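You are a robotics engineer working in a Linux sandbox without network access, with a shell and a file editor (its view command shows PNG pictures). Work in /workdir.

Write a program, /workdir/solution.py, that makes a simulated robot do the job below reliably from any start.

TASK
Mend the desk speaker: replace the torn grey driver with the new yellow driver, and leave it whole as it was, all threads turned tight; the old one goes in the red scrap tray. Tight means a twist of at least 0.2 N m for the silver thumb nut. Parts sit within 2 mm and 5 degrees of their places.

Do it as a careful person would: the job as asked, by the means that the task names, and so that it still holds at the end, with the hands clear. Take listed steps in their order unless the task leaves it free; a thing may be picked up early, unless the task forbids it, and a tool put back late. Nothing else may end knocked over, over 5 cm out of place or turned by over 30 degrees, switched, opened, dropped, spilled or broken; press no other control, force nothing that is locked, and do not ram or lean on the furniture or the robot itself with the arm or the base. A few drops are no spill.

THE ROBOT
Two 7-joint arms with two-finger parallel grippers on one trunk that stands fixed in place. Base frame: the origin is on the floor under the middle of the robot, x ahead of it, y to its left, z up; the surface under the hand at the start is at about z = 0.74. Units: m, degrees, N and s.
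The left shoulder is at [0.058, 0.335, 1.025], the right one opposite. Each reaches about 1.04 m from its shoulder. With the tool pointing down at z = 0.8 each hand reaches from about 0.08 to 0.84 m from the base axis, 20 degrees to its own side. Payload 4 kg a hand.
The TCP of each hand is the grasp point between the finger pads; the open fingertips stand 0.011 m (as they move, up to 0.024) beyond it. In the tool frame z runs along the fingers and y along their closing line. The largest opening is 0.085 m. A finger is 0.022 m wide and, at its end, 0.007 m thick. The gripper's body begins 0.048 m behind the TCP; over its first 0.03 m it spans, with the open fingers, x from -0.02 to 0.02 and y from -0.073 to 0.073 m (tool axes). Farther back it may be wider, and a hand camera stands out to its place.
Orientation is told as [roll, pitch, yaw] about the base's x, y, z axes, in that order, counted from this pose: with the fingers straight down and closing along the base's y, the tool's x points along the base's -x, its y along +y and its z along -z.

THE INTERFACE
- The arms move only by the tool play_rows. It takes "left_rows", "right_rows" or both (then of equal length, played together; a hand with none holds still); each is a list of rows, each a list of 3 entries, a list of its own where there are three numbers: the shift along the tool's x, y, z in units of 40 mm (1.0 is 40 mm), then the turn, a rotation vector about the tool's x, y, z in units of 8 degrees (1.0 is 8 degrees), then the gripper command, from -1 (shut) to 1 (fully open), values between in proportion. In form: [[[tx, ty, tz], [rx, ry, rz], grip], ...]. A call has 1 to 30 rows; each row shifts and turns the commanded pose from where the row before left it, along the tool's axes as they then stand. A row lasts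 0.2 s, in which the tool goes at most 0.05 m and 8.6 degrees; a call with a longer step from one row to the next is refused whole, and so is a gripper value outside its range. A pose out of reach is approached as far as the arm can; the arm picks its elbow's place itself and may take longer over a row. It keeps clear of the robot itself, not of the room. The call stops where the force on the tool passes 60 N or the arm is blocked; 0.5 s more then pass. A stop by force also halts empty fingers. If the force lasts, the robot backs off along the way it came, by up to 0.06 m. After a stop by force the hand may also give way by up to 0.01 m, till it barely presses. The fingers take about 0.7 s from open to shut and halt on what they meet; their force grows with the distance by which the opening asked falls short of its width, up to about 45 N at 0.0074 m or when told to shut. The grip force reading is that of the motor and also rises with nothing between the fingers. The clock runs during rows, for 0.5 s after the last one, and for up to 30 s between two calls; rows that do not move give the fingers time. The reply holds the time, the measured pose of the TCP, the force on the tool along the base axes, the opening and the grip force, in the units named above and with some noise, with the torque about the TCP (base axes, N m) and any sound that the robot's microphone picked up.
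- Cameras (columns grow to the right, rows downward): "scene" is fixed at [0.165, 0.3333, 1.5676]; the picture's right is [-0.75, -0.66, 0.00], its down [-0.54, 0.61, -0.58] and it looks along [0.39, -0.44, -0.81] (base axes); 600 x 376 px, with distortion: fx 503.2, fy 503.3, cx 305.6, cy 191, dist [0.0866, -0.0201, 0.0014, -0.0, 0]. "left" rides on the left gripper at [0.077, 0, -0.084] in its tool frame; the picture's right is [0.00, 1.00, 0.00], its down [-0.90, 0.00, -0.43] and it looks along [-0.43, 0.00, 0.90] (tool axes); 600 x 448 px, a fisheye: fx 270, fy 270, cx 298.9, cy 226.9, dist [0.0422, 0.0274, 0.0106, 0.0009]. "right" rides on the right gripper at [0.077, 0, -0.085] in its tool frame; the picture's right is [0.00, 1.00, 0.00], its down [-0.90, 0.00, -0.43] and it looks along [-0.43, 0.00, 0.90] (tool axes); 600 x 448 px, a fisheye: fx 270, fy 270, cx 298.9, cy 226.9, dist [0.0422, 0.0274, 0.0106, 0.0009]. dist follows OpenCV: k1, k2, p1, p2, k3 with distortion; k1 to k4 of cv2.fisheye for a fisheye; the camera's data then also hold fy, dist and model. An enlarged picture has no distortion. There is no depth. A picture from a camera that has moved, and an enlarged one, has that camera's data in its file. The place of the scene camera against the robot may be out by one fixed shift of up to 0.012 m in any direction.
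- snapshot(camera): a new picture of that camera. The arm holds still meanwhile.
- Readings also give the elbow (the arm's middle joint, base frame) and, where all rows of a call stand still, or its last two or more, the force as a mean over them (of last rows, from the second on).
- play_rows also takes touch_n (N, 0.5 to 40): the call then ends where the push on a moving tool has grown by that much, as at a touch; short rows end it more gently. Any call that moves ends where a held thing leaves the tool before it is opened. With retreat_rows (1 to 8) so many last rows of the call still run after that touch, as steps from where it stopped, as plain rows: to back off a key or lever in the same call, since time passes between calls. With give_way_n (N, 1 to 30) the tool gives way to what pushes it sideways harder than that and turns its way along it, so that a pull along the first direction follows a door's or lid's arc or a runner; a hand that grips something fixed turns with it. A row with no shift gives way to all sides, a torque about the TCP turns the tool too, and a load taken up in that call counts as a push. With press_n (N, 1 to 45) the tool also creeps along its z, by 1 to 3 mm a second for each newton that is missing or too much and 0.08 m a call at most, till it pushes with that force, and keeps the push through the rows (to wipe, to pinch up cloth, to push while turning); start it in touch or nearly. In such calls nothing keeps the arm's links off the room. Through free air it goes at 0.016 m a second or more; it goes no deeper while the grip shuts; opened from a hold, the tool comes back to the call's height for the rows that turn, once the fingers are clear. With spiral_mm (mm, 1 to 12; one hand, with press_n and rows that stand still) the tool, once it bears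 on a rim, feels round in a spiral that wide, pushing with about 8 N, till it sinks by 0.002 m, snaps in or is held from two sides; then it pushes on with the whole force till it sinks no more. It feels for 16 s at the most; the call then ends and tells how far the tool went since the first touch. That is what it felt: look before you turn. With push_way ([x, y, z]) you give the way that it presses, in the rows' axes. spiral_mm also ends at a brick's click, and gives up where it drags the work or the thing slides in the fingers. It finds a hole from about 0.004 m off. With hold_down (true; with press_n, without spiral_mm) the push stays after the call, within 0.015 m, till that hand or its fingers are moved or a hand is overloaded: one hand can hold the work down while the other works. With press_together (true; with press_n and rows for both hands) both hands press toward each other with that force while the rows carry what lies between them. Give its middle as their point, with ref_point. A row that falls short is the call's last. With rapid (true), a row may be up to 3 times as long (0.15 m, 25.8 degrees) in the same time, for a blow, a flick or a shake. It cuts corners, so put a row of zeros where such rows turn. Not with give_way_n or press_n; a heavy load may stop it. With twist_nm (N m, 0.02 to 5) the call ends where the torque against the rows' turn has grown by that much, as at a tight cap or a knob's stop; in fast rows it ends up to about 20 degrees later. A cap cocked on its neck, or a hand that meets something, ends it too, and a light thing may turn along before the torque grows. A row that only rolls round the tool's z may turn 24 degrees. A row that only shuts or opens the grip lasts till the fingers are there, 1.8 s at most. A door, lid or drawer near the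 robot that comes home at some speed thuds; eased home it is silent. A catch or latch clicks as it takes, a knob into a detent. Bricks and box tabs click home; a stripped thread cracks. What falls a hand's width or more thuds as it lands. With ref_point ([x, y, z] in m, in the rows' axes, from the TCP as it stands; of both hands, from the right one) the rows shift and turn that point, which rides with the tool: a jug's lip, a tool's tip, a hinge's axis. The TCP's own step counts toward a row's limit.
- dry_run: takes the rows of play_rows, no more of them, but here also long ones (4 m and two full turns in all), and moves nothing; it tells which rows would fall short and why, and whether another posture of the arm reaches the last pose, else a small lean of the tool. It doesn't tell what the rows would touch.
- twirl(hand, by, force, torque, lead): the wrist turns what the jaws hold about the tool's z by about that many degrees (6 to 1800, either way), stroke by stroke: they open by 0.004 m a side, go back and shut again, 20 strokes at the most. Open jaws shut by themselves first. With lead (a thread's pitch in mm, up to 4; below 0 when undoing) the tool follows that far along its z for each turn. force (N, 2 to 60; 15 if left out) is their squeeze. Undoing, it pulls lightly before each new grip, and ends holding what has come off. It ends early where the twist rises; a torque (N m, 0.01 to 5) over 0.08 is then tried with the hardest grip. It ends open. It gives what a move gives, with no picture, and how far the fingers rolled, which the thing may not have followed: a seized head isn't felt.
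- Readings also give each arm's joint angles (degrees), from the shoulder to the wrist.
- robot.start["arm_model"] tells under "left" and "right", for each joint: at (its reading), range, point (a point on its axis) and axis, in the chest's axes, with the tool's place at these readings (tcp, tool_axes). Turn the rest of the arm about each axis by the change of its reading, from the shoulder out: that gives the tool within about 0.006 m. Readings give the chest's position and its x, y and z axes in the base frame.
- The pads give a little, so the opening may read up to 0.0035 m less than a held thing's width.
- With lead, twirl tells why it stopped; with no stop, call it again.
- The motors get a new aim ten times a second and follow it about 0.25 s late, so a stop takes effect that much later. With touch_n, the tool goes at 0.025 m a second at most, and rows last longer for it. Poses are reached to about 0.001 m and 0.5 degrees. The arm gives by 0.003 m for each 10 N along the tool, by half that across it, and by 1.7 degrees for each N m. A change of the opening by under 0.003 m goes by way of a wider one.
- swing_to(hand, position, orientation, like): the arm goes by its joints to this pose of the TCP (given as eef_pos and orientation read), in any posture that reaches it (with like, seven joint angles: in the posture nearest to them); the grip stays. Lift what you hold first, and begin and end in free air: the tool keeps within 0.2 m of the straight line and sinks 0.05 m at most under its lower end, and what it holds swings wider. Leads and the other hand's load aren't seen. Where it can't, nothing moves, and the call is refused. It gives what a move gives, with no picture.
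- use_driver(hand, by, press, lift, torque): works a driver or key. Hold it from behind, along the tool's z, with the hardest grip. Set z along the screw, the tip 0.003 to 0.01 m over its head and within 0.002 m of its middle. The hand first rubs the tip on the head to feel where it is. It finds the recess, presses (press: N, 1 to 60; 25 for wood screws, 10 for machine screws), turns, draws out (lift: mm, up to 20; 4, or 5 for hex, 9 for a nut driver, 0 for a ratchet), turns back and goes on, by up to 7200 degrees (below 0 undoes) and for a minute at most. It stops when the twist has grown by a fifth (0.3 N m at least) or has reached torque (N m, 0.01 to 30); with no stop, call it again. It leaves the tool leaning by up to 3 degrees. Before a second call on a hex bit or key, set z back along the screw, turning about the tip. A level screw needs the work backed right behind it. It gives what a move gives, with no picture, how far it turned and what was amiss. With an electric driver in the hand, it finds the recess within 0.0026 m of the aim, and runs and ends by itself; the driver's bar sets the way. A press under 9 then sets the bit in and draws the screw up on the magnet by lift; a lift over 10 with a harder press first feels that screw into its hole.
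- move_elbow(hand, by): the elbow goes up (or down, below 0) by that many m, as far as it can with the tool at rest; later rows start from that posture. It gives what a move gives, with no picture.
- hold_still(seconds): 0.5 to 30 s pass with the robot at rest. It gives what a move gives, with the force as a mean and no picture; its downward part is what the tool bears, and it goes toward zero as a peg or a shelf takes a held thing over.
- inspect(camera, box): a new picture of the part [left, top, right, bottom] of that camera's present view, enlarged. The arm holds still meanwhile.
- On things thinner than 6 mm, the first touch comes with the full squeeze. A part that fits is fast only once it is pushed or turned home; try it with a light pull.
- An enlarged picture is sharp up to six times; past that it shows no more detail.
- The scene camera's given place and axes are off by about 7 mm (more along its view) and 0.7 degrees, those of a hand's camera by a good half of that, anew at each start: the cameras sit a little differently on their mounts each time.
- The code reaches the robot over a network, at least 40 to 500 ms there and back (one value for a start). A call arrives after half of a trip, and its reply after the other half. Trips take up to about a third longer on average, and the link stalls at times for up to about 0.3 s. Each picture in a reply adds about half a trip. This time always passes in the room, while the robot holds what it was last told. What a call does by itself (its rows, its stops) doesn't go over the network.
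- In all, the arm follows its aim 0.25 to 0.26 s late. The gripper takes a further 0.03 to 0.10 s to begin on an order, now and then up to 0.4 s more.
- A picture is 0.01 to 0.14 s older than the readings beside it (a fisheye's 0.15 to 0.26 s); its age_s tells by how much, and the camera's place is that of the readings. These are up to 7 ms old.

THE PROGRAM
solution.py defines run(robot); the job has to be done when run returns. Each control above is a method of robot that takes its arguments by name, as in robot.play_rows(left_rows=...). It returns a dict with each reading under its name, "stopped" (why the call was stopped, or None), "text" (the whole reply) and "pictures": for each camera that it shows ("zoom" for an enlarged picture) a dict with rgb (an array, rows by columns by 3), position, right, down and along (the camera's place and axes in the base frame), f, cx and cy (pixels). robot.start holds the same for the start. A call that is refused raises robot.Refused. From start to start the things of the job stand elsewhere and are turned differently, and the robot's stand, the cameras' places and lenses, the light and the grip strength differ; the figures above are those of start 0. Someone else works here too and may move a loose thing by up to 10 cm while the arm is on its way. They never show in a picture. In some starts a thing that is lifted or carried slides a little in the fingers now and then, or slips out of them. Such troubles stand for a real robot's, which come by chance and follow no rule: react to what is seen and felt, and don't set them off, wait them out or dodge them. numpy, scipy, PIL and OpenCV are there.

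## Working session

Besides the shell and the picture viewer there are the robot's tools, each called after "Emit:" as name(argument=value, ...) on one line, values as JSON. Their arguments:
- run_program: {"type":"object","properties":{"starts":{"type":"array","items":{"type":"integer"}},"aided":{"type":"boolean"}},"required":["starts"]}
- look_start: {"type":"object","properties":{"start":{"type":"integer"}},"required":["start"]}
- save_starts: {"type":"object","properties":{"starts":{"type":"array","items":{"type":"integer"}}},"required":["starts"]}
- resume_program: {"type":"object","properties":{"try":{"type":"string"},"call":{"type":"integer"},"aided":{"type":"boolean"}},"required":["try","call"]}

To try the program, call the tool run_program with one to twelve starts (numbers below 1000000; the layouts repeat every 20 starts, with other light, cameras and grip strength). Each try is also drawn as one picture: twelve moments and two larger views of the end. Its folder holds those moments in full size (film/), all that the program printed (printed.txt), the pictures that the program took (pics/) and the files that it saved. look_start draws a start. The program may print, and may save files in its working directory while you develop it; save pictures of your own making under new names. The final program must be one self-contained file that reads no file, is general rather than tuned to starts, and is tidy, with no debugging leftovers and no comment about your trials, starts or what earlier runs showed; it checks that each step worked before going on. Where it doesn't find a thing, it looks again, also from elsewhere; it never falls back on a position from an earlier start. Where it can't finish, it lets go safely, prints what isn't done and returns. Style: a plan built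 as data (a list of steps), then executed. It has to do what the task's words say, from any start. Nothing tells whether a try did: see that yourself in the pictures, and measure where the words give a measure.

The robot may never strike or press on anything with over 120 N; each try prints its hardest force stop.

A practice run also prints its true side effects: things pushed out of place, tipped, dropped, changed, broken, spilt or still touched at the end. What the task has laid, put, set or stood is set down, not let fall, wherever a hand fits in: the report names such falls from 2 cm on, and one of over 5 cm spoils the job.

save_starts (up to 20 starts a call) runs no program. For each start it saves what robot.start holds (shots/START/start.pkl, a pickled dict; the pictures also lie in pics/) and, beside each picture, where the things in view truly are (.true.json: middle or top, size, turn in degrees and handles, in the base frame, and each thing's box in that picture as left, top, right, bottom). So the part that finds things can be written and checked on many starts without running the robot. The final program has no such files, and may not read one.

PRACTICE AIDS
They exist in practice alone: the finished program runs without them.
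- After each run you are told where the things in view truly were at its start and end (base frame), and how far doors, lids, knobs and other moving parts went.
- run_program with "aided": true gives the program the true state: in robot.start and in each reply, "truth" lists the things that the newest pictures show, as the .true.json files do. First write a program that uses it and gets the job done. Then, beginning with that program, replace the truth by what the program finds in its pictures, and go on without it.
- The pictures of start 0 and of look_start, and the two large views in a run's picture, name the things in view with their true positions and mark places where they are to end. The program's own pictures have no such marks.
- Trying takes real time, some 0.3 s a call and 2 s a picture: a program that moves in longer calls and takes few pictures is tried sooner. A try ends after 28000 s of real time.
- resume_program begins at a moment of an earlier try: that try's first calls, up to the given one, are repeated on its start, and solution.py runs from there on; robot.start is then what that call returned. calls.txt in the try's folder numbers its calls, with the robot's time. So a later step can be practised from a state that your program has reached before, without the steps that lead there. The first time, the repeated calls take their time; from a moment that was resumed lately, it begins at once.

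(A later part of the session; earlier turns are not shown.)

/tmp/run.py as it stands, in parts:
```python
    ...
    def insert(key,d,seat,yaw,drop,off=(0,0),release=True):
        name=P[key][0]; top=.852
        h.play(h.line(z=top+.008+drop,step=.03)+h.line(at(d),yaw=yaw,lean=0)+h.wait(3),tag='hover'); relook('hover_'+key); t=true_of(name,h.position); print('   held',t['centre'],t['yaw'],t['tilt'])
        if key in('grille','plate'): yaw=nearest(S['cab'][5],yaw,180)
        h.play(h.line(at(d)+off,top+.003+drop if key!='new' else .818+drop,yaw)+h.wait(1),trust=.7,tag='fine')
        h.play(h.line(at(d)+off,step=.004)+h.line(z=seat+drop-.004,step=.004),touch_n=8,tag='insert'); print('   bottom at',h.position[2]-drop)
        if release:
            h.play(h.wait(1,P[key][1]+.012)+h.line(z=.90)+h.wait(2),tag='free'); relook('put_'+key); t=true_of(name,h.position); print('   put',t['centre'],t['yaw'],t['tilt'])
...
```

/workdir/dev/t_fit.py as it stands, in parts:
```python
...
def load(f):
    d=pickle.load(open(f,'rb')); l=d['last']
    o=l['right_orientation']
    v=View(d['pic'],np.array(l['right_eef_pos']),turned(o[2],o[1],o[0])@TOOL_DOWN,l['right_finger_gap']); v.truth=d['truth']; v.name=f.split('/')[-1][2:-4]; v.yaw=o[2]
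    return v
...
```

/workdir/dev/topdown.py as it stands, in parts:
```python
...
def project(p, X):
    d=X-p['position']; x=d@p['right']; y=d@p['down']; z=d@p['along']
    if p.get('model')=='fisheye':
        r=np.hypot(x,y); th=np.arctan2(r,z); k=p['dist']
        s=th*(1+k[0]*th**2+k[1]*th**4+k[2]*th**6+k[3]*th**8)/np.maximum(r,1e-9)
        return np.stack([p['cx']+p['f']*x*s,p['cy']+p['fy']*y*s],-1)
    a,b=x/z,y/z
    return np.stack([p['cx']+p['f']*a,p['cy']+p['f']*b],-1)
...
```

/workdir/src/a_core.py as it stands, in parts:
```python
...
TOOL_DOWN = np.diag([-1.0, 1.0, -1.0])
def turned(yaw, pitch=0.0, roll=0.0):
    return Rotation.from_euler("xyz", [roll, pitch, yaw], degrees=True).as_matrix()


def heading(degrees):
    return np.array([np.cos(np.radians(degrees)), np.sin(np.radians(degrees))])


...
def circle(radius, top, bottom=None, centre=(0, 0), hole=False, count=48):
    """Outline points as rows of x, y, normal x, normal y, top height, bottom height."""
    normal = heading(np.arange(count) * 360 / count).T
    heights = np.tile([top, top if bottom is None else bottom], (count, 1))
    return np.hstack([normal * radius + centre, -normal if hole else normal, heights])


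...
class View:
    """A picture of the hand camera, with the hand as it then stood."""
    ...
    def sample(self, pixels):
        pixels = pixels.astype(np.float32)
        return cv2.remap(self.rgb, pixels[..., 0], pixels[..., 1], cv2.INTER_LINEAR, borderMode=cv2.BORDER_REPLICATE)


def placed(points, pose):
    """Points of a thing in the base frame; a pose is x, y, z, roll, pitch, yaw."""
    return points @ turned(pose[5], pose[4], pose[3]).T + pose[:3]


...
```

```bash
cd /workdir; grep -v " hover \| above \| down " runs/012_start0/printed.txt | sed 's/ j7.*el [-0-9.]*//; s/(right hand): the force on the tool changed.*//' | cut -c1-330
```

```text
  1 run         308.5 [ 0.4245 -0.0644  0.9983] y-180 e [ 0.1  0.4 -1.7] [-0.3  0.2  0. ] F [-0.3, -0.5, -0.1] T -0.05 g 0.0852 0.1  
   part [   0.4394   -0.24      0.74      0.        0.     -190.    ] 1.0 [0.439, -0.24, 0.744] -84.0 0
  5 grip        315.3 [ 0.4386 -0.2408  0.7649] y-190 e [-0.5 -0.5 -0.2] [ 0.   0.1 -0.1] F [-0.2, 0.2, 0.7] T -0.02 g 0.0186 44.6  
   off 0.0006751593979148201
== wash (0, 0) again
   cab [  0.5165  -0.0574   0.74     0.       0.     -92.136 ] 0.96 [0.516, -0.056, 0.796]
   held [-0.3  0.5 18.9] 1
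  9 fine        321.0 [0.5189 0.0132 0.8795] y-190 e [ 0.4 -0.5 -0.8] [ 0.   0.1 -0.1] F [-0.4, -0.7, -0.2] T 0.04 g 0.0186 44.8  
 10 insert      322.9 [0.5191 0.0148 0.8634] y-190 e [0.6 1.1 0.1] [ 0.   0.1 -0.1] F [0.0, -0.6, 0.2] T 0.01 g 0.0186 45.1  
   bottom 0.8381 [0.6 1.1]
== wash (1, 0) again
   cab [  0.517   -0.0572   0.74     0.       0.     -92.3351] 0.89 [0.516, -0.056, 0.796]
   held [-0.5 -0.1 19.6] 1
 13 fine        326.5 [0.5207 0.014  0.8798] y-190 e [ 0.4  0.2 -0.5] [ 0.   0.1 -0.1] F [0.6, 0.6, 0.8] T -0.02 g 0.0186 44.9  
 14 insert      328.2 [0.5197 0.0149 0.8742] y-190 e [-0.6  1.1 10.9] [ 0.   0.1 -0.1] F [0.0, -0.6, -0.1] T -0.01 g 0.0186 44.3 STOP in row 5 
   bottom 0.8489 [0.4 1.1]
 15 insert      329.5 [0.5196 0.0149 0.8741] y-190 e [-0.1  0.  10.8] [-0.1 -0.2 -0. ] F [-0.6, -0.5, 1.1] T -0.02 g 0.0186 44.9 STOP in row 3 
   bottom 0.8488 [0.3 1.1]
 16 insert      330.8 [0.5195 0.015  0.8741] y-190 e [-0.1  0.1 10.8] [-0.1 -0.2 -0. ] F [-0.3, 0.7, 0.2] T 0.01 g 0.0186 45.2 STOP in row 3 
   bottom 0.8488 [0.2 1.2]
== wash (0, 1) give
   cab [  0.517   -0.057    0.74     0.       0.     -92.3094] 0.92 [0.516, -0.056, 0.796]
   held [-0.  -0.2 19.7] 1
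 19 fine        334.4 [0.5189 0.0148 0.8805] y-190 e [-0.3 -0.2  0.2] [0.1 0.3 0.4] F [0.2, -0.1, -0.8] T 0.01 g 0.0186 44.7  
 20 insert      336.2 [0.5189 0.0155 0.8736] y-190 e [-0.3  0.5 10.3] [-0.2 -0.3 -0.1] F [0.0, -0.5, 0.6] T 0.04 g 0.0186 45.1 STOP in row 6 
   bottom 0.8483 [-0.3  1.5]
      >  | stopped in row 6 
== wash (0, 1.8) spiral
   cab [  0.5169  -0.0571   0.74     0.       0.     -92.26  ] 0.93 [0.516, -0.056, 0.796]
   held [ 0.2 -0.3 19.1] 1
 23 fine        339.8 [0.5191 0.0156 0.8804] y-190 e [ 0.1 -0.1  0.1] [ 0.2  0.1 -0. ] F [-0.6, -0.7, 0.3] T -0.01 g 0.0186 44.8  
 24 insert      341.3 [0.519  0.0166 0.8749] y-190 e [ 0.   0.9 11.6] [-0.1 -0.2 -0. ] F [0.2, -0.8, 1.2] T 0.04 g 0.0186 44.9 STOP in row 5 
   bottom 0.8496 [0.  2.7]
 25 spiral      348.5 [0.5179 0.0151 0.8359] y-190 e [ -1.1  -1.5 -39. ] [-0.7  0.1 -0.1] F [-0.9, 0.3, 0.7] T -0.02 g 0.0186 45.1 STOP in row 1 (right hand): it sank and bears again, or is held from two sides; the commanded pose is now t 
      >  | stopped in row 1 (right hand): it sank and bears again, or is held from two sides; the commanded pose is now the measured one
   bottom 0.8106 [-1.1  1.2]
== wash (-2.5, 0) spiral
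   cab [  0.5169  -0.0569   0.74     0.       0.     -92.2952] 0.93 [0.516, -0.056, 0.796]
   held [-0.7 -0.2 19.6] 0
 28 fine        352.3 [0.517  0.0137 0.8802] y-190 e [ 0.4 -0.4 -0.1] [-0.1 -0.1 -0.1] F [0.6, -0.4, -0.1] T 0.04 g 0.0186 44.7  
 29 insert      353.9 [0.5165 0.0143 0.8748] y-190 e [-0.1  0.2 11.5] [-0.1 -0.3 -0.1] F [0.7, 1.2, 0.2] T -0.02 g 0.0186 44.9 STOP in row 5 
   bottom 0.8495 [-2.6  0.2]
 30 spiral      359.2 [0.5173 0.0145 0.836 ] y-190 e [  0.8   0.2 -38.8] [-0.5 -0.1  0.2] F [0.0, 0.5, -0.2] T 0.01 g 0.0186 45.2 STOP in row 1 (right hand): it sank and bears again, or is held from two sides; the commanded pose is now t 
      >  | stopped in row 1 (right hand): it sank and bears again, or is held from two sides; the commanded pose is now the measured one
   bottom 0.8107 [-1.8  0.4]
 31 over        362.5 [ 0.4381 -0.2403  0.7721] y-190 e [-0.9 -0.3 -1.2] [0.  0.1 0.1] F [0.9, -0.3, 0.6] T 0.01 g 0.0186 44.8  
 32 set         364.2 [ 0.4389 -0.2402  0.7641] y-190 e [ 0.2 -0.1  3.8] [-0.1  0.2  0.1] F [0.3, -0.3, 0.6] T 0.03 g 0.0186 44.8 STOP in row 5 
 33 free        366.3 [ 0.4377 -0.2397  0.9007] y-190 e [-1.2  0.5  0.7] [ 0.3 -0.1  0. ] F [0.9, 0.3, 0.1] T 0.01 g 0.0331 0.1  
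   part [   0.3897   -0.2206    0.74      0.        0.     -200.    ] 1.0 [0.389, -0.22, 0.747] 130.0 0
 37 grip        372.6 [ 0.3906 -0.2202  0.7663] y-200 e [0.6 0.3 0.8] [-0.1 -0.2 -0.1] F [0.3, 0.5, 1.5] T -0.01 g 0.0261 44.6  
   off -0.0007819583935609743
== nut (0, 0) again
   cab [  0.5166  -0.0572   0.74     0.       0.     -92.2061] 0.94 [0.515, -0.056, 0.796]
   held [-1.6  0.5 19.7] 1
 41 fine        378.2 [ 0.517  -0.0814  0.8801] y-200 e [ 0.6 -0.9 -0.5] [-0.  -0.1 -0.2] F [-0.1, -0.5, 0.0] T -0.03 g 0.0261 44.6  
 42 insert      379.5 [ 0.5171 -0.0811  0.8776] y-200 e [ 0.7 -0.6  8. ] [-0.  -0.1 -0.1] F [-0.5, -0.1, 0.5] T 0.01 g 0.0261 44.2 STOP in row 3 
   bottom 0.8520 [ 0.7 -0.6]
 43 insert      380.9 [ 0.517  -0.0807  0.8771] y-200 e [-0.1  0.4  7.5] [0.4 0.2 0.4] F [-0.8, 0.5, 1.5] T 0.0 g 0.0261 44.8 STOP in row 3 
   bottom 0.8515 [ 0.6 -0.2]
 44 insert      382.1 [ 0.5167 -0.0806  0.8767] y-200 e [-0.3  0.1  7.1] [-0.  -0.1 -0. ] F [-0.6, -0.1, 0.3] T 0.02 g 0.0261 44.5 STOP in row 3 
   bottom 0.8511 [ 0.3 -0.1]
== nut (0.7, 0) give
   cab [  0.5165  -0.057    0.74     0.       0.     -92.1945] 0.95 [0.515, -0.056, 0.796]
   held [-1.2  0.1 19.9] 1
 47 fine        385.9 [ 0.5178 -0.0804  0.8811] y-200 e [ 0.7 -0.1  0.5] [-0.4  0.1 -0.3] F [0.0, 0.5, -0.9] T 0.0 g 0.0261 44.6  
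 48 insert      387.4 [ 0.517  -0.0805  0.8772] y-200 e [-0.1 -0.2  7.6] [ 0.  -0.2  0.2] F [-0.1, -0.3, -0.5] T -0.01 g 0.0261 45.1 STOP in row 4 
   bottom 0.8516 [ 0.6 -0.2]
      >  | stopped in row 4 
== nut (0, 1.2) spiral
   cab [  0.5166  -0.0571   0.74     0.       0.     -92.1884] 0.95 [0.515, -0.056, 0.796]
   held [-1.2 -0.2 19.4] 1
 51 fine        391.0 [ 0.5158 -0.0788  0.8804] y-200 e [-0.6  0.3 -0.2] [ 0.  -0.2  0.2] F [0.0, 0.2, -0.3] T 0.02 g 0.0261 44.6  
 52 insert      392.8 [ 0.5159 -0.0797  0.8722] y-200 e [-0.5 -0.6  2.6] [-0.1  0.3 -0.1] F [1.1, 0.6, -0.6] T 0.01 g 0.0261 45.3 STOP in row 4 
   bottom 0.8466 [-0.5  0.6]
 53 spiral      408.6 [ 0.5071 -0.0839  0.8716] y-203 e [-8.8 -4.2 -0.6] [ 0.3 -1.6 -3.2] F [2.6, -5.0, 6.6] T -0.04 g 0.0261 44.6  
      > 
   bottom 0.8460 [-9.3 -3.6]
== nut (-2, 0) spiral
   cab [  0.5143  -0.0566   0.74     0.       0.     -92.1366] 0.11 [0.505, -0.061, 0.796]
   held [-1.4  0.3 18.8] 1
 56 fine        412.0 [ 0.5104 -0.0783  0.8778] y-200 e [-1.8  1.6 -2.8] [-0.   0.8 -0.1] F [0.1, -0.6, -0.5] T 0.01 g 0.0261 44.7  
 57 insert      413.6 [ 0.5117 -0.0787  0.8733] y-200 e [-0.5  1.2  3.7] [ 0.   0.  -0.1] F [0.3, 0.9, 1.0] T 0.01 g 0.0261 44.7 STOP in row 3 
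   bottom 0.8477 [-2.5  1.2]
 58 spiral      427.7 [ 0.5164 -0.0787  0.842 ] y-199 e [  4.7   0.  -31.3] [-0.2  0.2  1.2] F [-0.1, 0.4, 0.1] T 0.03 g 0.0261 44.9 STOP in row 1 (right hand): it sank and bears again, or is held from two sides; the commanded pose is now t 
      >  | stopped in row 1 (right hand): it sank and bears again, or is held from two sides; the commanded pose is now the measured one
   bottom 0.8164 [2.2 1.2]
 59 over        430.8 [ 0.3894 -0.2189  0.7749] y-200 e [0.4 1.1 1.3] [ 0.   0.  -0.2] F [0.4, -0.6, -0.8] T -0.01 g 0.0261 45.1  
 60 set         432.4 [ 0.388  -0.2199  0.7659] y-200 e [-1.1 -0.2  5.3] [ 0.   0.1 -0.2] F [1.2, -0.5, -0.1] T 0.0 g 0.0261 44.5 STOP in row 5 
 61 free        434.1 [ 0.3893 -0.2207  0.8983] y-200 e [ 1.3 -0.8 -1.7] [-0.  -0.1  0.1] F [0.2, -0.7, 0.2] T -0.03 g 0.0388 0.1  
   part [  0.3885   0.1096   0.74     0.       0.     -92.8411] 0.671875 [0.387, 0.111, 0.745] -93.0 0
 65 grip        443.7 [0.3883 0.1098 0.7618] y-93 e [-0.1  0.2  0.3] [ 0.1 -0.1  0.2] F [-0.5, 0.5, 0.3] T -0.02 g 0.0568 44.4  
   off -0.0002731857507825925
== grille (0, 0) again
   cab [  0.512   -0.0584   0.74     0.       0.     -92.7144] 0.14 [0.501, -0.059, 0.796]
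   held [ 0.9 -0.5 17.2] 0
 69 fine        449.2 [ 0.5123 -0.034   0.8757] y-93 e [-0.8  0.1 -0.9] [ 0.2 -0.1  0.2] F [-0.1, 0.7, -1.5] T 0.01 g 0.0568 44.1  
 70 insert      450.5 [ 0.5141 -0.0332  0.8731] y-93 e [ 1.   0.9 16.5] [ 0.   0.1 -0.2] F [-0.1, -0.8, -0.4] T 0.02 g 0.0568 44.2 STOP in row 3 
   bottom 0.8515 [1.  0.9]
 71 insert      451.8 [ 0.5131 -0.0337  0.8733] y-93 e [-1.  -0.5 16.7] [ 0.   0.1 -0. ] F [0.0, -0.3, 0.4] T 0.0 g 0.0568 44.6 STOP in row 3 
   bottom 0.8517 [-0.   0.4]
 72 insert      453.1 [ 0.5133 -0.0335  0.8733] y-93 e [ 0.2  0.2 16.7] [ 0.   0.1 -0. ] F [-0.1, -1.0, -0.1] T 0.04 g 0.0568 44.4 STOP in row 3 
   bottom 0.8517 [0.2 0.6]
== grille (1, 0) again
   cab [  0.5088  -0.0598   0.74     0.       0.     -92.9054] 0.16 [0.501, -0.059, 0.796]
   held [ 1.2 -0.  17.4] 0
 75 fine        456.7 [ 0.5107 -0.0356  0.8774] y-93 e [-0.3 -0.   0.8] [0.  0.1 0. ] F [0.5, 0.0, -0.6] T 0.01 g 0.0568 44.4  
 76 insert      458.1 [ 0.5113 -0.0356  0.8734] y-93 e [ 0.3 -0.  16.8] [0.  0.1 0. ] F [-0.4, -0.3, 0.7] T 0.01 g 0.0568 44.2 STOP in row 4 
   bottom 0.8518 [ 1.3 -0. ]
 77 insert      459.3 [ 0.5111 -0.0353  0.8734] y-93 e [-0.2  0.3 16.8] [ 0.   0.1 -0. ] F [-0.1, -0.3, 0.4] T -0.02 g 0.0568 44.0 STOP in row 3 
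   bottom 0.8518 [1.1 0.3]
 78 insert      460.6 [ 0.5112 -0.0351  0.8735] y-93 e [ 0.1  0.2 16.9] [-0.  -0.6 -0. ] F [-0.1, -0.3, -0.4] T 0.01 g 0.0568 44.1 STOP in row 3 
   bottom 0.8519 [1.2 0.5]
== grille (0, 1.8) spiral
   cab [  0.5074  -0.0601   0.74     0.       0.     -93.2503] 0.1 [0.501, -0.059, 0.796]
   held [ 0.9 -0.4 17. ] 0
 81 fine        464.2 [ 0.5091 -0.0341  0.8763] y-93 e [ 0.3 -0.  -0.3] [ 0.1  0.1 -0. ] F [1.5, -0.6, -1.1] T 0.02 g 0.0568 44.4  
 82 insert      465.5 [ 0.508  -0.0343  0.8731] y-93 e [-0.8 -0.2 16.5] [ 0.   0.2 -0. ] F [-1.1, 0.4, 0.5] T -0.06 g 0.0568 45.1 STOP in row 3 
   bottom 0.8515 [-0.8  1.6]
 83 spiral      479.0 [ 0.5021 -0.0364  0.8395] y-93 e [ -5.9  -2.1 -33.6] [ 0.1 -0.3 -0. ] F [0.2, -1.1, -0.7] T 0.05 g 0.0568 44.3 STOP in row 1 (right hand): it sank and bears again, or is held from two sides; the commanded pose is now t 
      >  | stopped in row 1 (right hand): it sank and bears again, or is held from two sides; the commanded pose is now the measured one
   bottom 0.8179 [-6.7 -0.5]
== grille (-2, 0) spiral
   cab [  0.5054  -0.0604   0.74     0.       0.     -93.7213] 0.18 [0.501, -0.059, 0.796]
   held [ 1.2  0.4 17.3] 0
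 86 fine        482.8 [ 0.5051 -0.0361  0.8767] y-94 e [0.2 0.1 0.1] [ 0.2 -0.1  0.1] F [0.1, -0.1, -1.0] T 0.0 g 0.0568 44.6  
 87 insert      484.1 [ 0.5055 -0.0356  0.8734] y-94 e [ 0.6  0.6 16.8] [-0.4 -0.1  0.1] F [0.7, -0.5, 0.5] T -0.01 g 0.0568 44.1 STOP in row 4 
   bottom 0.8518 [-1.4  0.6]
 88 spiral      491.1 [ 0.5025 -0.0362  0.8396] y-93 e [ -3.   -0.6 -33.8] [-0.3  0.   0.5] F [-0.5, 0.5, 0.7] T -0.02 g 0.0568 45.2 STOP in row 1 (right hand): it sank and bears again, or is held from two sides; the commanded pose is now t 
      >  | stopped in row 1 (right hand): it sank and bears again, or is held from two sides; the commanded pose is now the measured one
   bottom 0.8180 [-4.4 -0. ]
 89 run         492.7 [ 0.5024 -0.0364  0.9008] y-93 e [-0.1 -0.2  0.8] [-0.  -0.1  0. ] F [-0.2, 0.6, -0.2] T -0.02 g 0.0568 44.2  
   cab [  0.5065  -0.0593   0.74     0.       0.     -94.5196] 0.17 [0.501, -0.059, 0.796]
   held [ 1.4 -0.5 16.8] 0
```

```bash
cd /workdir && cp /tmp/run.py dev/exp012.py && cat > dev/t_stats.py <<'EOF'
import sys,json,glob; sys.path.insert(0,'/workdir/dev')
from t_fit import *
def things(s):
    T={}
    for c in('right','left','scene'):
        for t in json.load(open(f'/workdir/shots/{s}/pics/000_{c}.true.json'))['things']: T.setdefault(t['name'],t)
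    return T
def startview(s,side='right'):
    d=pickle.load(open(f'/workdir/shots/{s}/start.pkl','rb')); o=d[side+'_orientation']
    v=View(d['pictures'][side],np.array(d[side+'_eef_pos']),turned(o[2],o[1],o[0])@TOOL_DOWN,d[side+'_finger_gap']); v.name=str(s); v.truth=list(things(s).values()); return v
if __name__=='__main__':
  print(things(0)['desk speaker leaflet']); print(things(0)['red scrap tray']);print(things(0)['silver grille'])
  for s in range(20):
    T=things(s); v=startview(s); c=T['wooden speaker cabinet']; L=T['desk speaker leaflet']; D=T.get('new yellow driver'); tr=T['red scrap tray']
    n=heading(L['yaw']+90); u=heading(L['yaw']); 
    def rel(p): d=np.array(p[:2])-L['centre'][:2]; return np.round([d@n,d@u],3)
    cc=np.array(c['centre'][:2]); A=cc+.023*heading(c['yaw']); B=cc-.071*heading(c['yaw'])
    print(s,v.tcp.round(2),'cab',c['centre'][:2],c['yaw'],'leaf',L['centre'][:2],L['yaw'],L['size'],'A',rel(A),'B',rel(B),'drv',D and (D['centre'][:2],rel(D['centre'])),'tray',rel(tr['centre']))
  def col(v,P):
    c=np.median(v.sample(v.project(np.array(P)[None],np.zeros(6)))[0],0); l=np.log(c+3); return '%3.0f %5.2f %5.2f'%(c.mean(),l[0]-l[1],l[2]-l[1])
  print('   cream | yellow | red tray | mat | grille')
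  for s in range(20):
    T=things(s); v=startview(s); c=T['wooden speaker cabinet']; D=T.get('new yellow driver'); tr=T['red scrap tray']; pose=np.array([*c['centre'][:2],.74,0,0,c['yaw']])
    ring=lambda r,z:np.c_[circle(r,0)[:,:2],np.full(48,z)]
    print('%2d'%s,col(v,placed(np.array([[x,y,.072] for x in np.linspace(-.08,.08,9) for y in(-.043,.043)]),pose)),'|',col(v,ring(.013,.772)+[*D['centre'][:2],0]) if D else ' '*15,'|',col(v,ring(.02,.744)+[*tr['centre'][:2],0]),'|',col(v,placed(ring(.125,0),pose)),'|',col(v,placed(np.array([[x,y,.091] for x in(-.05,0) for y in(-.022,.022)]),pose)))
EOF
python dev/t_stats.py; python dev/topdown.py
```

```text
{'name': 'desk speaker leaflet', 'centre': [0.716, -0.103, 0.873], 'size': [0.42, 0.193, 0.265], 'yaw': -89.0, 'tilt': 0, 'foot_top_z': [0.74, 1.005], 'box': [223, 232, 521, 436]}
{'name': 'red scrap tray', 'centre': [0.61, 0.205, 0.755], 'size': [0.12, 0.12, 0.03], 'yaw': -90.0, 'tilt': 0, 'foot_top_z': [0.74, 0.77], 'box': [485, 198, 551, 262]}
{'name': 'silver grille', 'centre': [0.514, -0.03, 0.826], 'size': [0.122, 0.057, 0.009], 'yaw': -93.0, 'tilt': 0, 'foot_top_z': [0.822, 0.831], 'box': [398, 164, 486, 214]}
0 [ 0.5  -0.22  1.05] cab [0.513, -0.054] -93.0 leaf [0.716, -0.103] -89.0 [0.42, 0.193, 0.265] A [-0.204 -0.03 ] B [-0.197 -0.123] drv ([0.542, -0.27], array([-0.177,  0.164])) tray [-0.101 -0.31 ]
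1 [ 0.49 -0.39  1.03] cab [0.435, -0.152] -135.0 leaf [0.671, -0.181] -91.0 [0.42, 0.193, 0.265] A [-0.252 -0.008] B [-0.187 -0.076] drv ([0.447, -0.336], array([-0.221,  0.159])) tray [-0.166 -0.283]
2 [ 0.45 -0.11  1.11] cab [0.449, -0.02] -101.0 leaf [0.727, -0.121] -94.0 [0.42, 0.193, 0.265] A [-0.287 -0.059] B [-0.276 -0.152] drv ([0.476, -0.258], array([-0.241,  0.154])) tray [-0.189 -0.314]
3 [ 0.46 -0.29  1.03] cab [0.49, -0.166] -91.0 leaf [0.687, -0.079] -87.0 [0.42, 0.193, 0.265] A [-0.203  0.1  ] B [-0.196  0.006] drv ([0.516, -0.3], array([-0.182,  0.212])) tray [-0.192 -0.166]
4 [ 0.45 -0.11  1.09] cab [0.438, -0.02] -68.0 leaf [0.742, 0.012] -92.0 [0.42, 0.193, 0.265] A [-0.293  0.064] B [-0.332 -0.022] drv ([0.549, -0.202], array([-0.185,  0.221])) tray [-0.189 -0.187]
5 [ 0.46 -0.39  1.07] cab [0.386, -0.219] -65.0 leaf [0.668, -0.147] -88.0 [0.42, 0.193, 0.265] A [-0.275  0.083] B [-0.312 -0.003] drv ([0.512, -0.338], array([-0.163,  0.185])) tray [-0.233 -0.218]
6 [ 0.47 -0.42  1.04] cab [0.45, -0.242] -116.0 leaf [0.688, -0.155] -93.0 [0.42, 0.193, 0.265] A [-0.242  0.121] B [-0.205  0.034] drv ([0.474, -0.383], array([-0.202,  0.239])) tray [-0.232 -0.113]
7 [ 0.41 -0.22  1.11] cab [0.409, -0.09] -100.0 leaf [0.686, -0.084] -101.0 [0.42, 0.193, 0.265] A [-0.27   0.082] B [-0.272 -0.012] drv ([0.48, -0.182], array([-0.184,  0.136])) tray [-0.291 -0.158]
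8 [ 0.4  -0.37  1.11] cab [0.43, -0.16] -23.0 leaf [0.693, -0.075] -89.0 [0.42, 0.193, 0.265] A [-0.243  0.09 ] B [-0.329  0.052] drv None tray [-0.267 -0.172]
9 [ 0.47 -0.41  1.03] cab [0.391, -0.182] -130.0 leaf [0.673, -0.222] -94.0 [0.42, 0.193, 0.265] A [-0.298 -0.002] B [-0.242 -0.078] drv ([0.46, -0.327], array([-0.205,  0.12 ])) tray [-0.245 -0.24 ]
10 [ 0.46 -0.6   1.04] cab [0.5, -0.313] -21.0 leaf [0.786, -0.224] -88.0 [0.42, 0.193, 0.265] A [-0.268  0.088] B [-0.354  0.051] drv ([0.605, -0.333], array([-0.185,  0.103])) tray [-0.266 -0.101]
11 [ 0.48 -0.26  1.06] cab [0.393, -0.134] -140.0 leaf [0.681, -0.184] -87.0 [0.42, 0.193, 0.265] A [-0.303 -0.051] B [-0.228 -0.108] drv ([0.374, -0.346], array([-0.315,  0.146])) tray [-0.156 -0.298]
12 [ 0.42 -0.35  1.11] cab [0.392, -0.186] -140.0 leaf [0.683, -0.196] -90.0 [0.42, 0.193, 0.265] A [-0.309  0.005] B [-0.237 -0.056] drv ([0.449, -0.421], array([-0.234,  0.225])) tray [-0.173 -0.201]
13 [ 0.52 -0.35  1.02] cab [0.438, -0.146] -122.0 leaf [0.694, -0.126] -89.0 [0.42, 0.193, 0.265] A [-0.269  0.035] B [-0.218 -0.044] drv ([0.465, -0.349], array([-0.233,  0.219])) tray [-0.18  -0.234]
14 [ 0.43 -0.65  1.02] cab [0.403, -0.348] -68.0 leaf [0.646, -0.244] -78.0 [0.42, 0.193, 0.265] A [-0.255  0.074] B [-0.272 -0.019] drv ([0.453, -0.466], array([-0.235,  0.177])) tray [-0.186 -0.214]
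15 [ 0.52 -0.54  1.02] cab [0.47, -0.215] -107.0 leaf [0.681, -0.14] -92.0 [0.42, 0.193, 0.265] A [-0.214  0.105] B [-0.19   0.014] drv ([0.494, -0.365], array([-0.179,  0.231])) tray [-0.232 -0.167]
16 [ 0.4  -0.23  1.11] cab [0.511, -0.113] -50.0 leaf [0.737, -0.053] -91.0 [0.42, 0.193, 0.265] A [-0.21   0.081] B [-0.271  0.01 ] drv ([0.65, -0.356], array([-0.082,  0.304])) tray [-0.181 -0.205]
17 [ 0.44 -0.32  1.07] cab [0.493, -0.196] -128.0 leaf [0.732, 0.004] -90.0 [0.42, 0.193, 0.265] A [-0.253  0.218] B [-0.195  0.144] drv ([0.52, -0.348], array([-0.212,  0.352])) tray [-0.215 -0.075]
18 [ 0.49 -0.56  1.05] cab [0.379, -0.212] -73.0 leaf [0.695, -0.143] -89.0 [0.42, 0.193, 0.265] A [-0.311  0.086] B [-0.337 -0.005] drv ([0.507, -0.368], array([-0.192,  0.222])) tray [-0.182 -0.201]
19 [ 0.52 -0.15  1.03] cab [0.433, -0.024] -89.0 leaf [0.671, -0.142] -91.0 [0.42, 0.193, 0.265] A [-0.239 -0.091] B [-0.243 -0.185] drv ([0.513, -0.228], array([-0.156,  0.089])) tray [-0.116 -0.295]
   cream | yellow | red tray | mat | grille
 0 194  0.17 -0.14 | 106  0.35 -1.22 |  97  1.23 -0.22 | 107 -0.16  0.20 | 191  0.11 -0.05
 1 142  0.08 -0.17 |  94  0.28 -1.43 |  79  1.12 -0.21 |  64 -0.19  0.20 | 141  0.02 -0.05
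 2 157  0.04 -0.12 |  87  0.24 -1.27 |  82  1.06 -0.16 |  83 -0.29  0.24 | 181 -0.02 -0.02
 3 143  0.01 -0.05 |  76  0.21 -1.11 |  84  1.08 -0.11 |  85 -0.31  0.30 | 158 -0.03  0.01
 4 255  0.00 -0.00 | 150  0.20 -1.33 | 139  1.05 -0.15 | 165 -0.33  0.26 | 243 -0.05  0.03
 5 185  0.11 -0.13 | 119  0.30 -1.28 | 114  1.10 -0.17 | 102 -0.22  0.22 | 223  0.06 -0.03
 6 242  0.02 -0.12 | 130  0.22 -1.30 | 142  0.96 -0.22 | 122 -0.29 -0.04 | 161  0.02 -0.06
 7 157  0.06 -0.15 |  95  0.23 -1.06 |  99  1.13 -0.21 |  81 -0.24  0.18 | 187  0.00 -0.04
 8 166  0.06 -0.12 |                 | 104  1.12 -0.19 |  81 -0.23  0.25 | 184  0.00  0.00
 9 182  0.08 -0.16 | 107  0.26 -1.30 |  96  1.11 -0.21 |  86 -0.20  0.20 | 177  0.03 -0.06
10 125  0.09 -0.04 | 182  0.09 -0.10 |  94  1.08 -0.12 |  81 -0.21  0.22 | 156  0.05 -0.02
11 175  0.05 -0.08 | 115  0.26 -1.39 |  92  1.07 -0.14 |  87 -0.22  0.27 | 209  0.03 -0.02
12 193  0.05 -0.07 | 119  0.23 -1.24 |  98  1.08 -0.12 |  86 -0.27  0.29 | 197 -0.01  0.02
13 142  0.06 -0.08 |  95  0.24 -1.30 |  90  1.18 -0.20 |  62 -0.26  0.27 | 118  0.01 -0.02
14 210 -0.01 -0.07 |  74  0.19 -1.12 | 136  1.00 -0.15 | 111 -0.29  0.23 | 173 -0.02  0.01
15 187  0.05 -0.09 |  79  0.24 -1.13 |  99  1.09 -0.14 |  98 -0.27  0.15 | 175  0.01 -0.02
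16 206  0.02 -0.07 |  90  0.22 -1.27 | 132  1.05 -0.13 | 121 -0.32  0.29 | 244 -0.02  0.03
17 152  0.01 -0.10 |  77  0.22 -1.34 |  83  1.04 -0.16 |  78 -0.31  0.28 | 173 -0.05 -0.01
18 177  0.08 -0.12 |  95  0.28 -1.16 |  81  1.09 -0.17 |  96 -0.24  0.22 | 197  0.03 -0.01
19 160  0.10 -0.14 | 108  0.30 -1.44 |  88  1.18 -0.21 |  77 -0.22  0.22 | 171  0.07 -0.05
```

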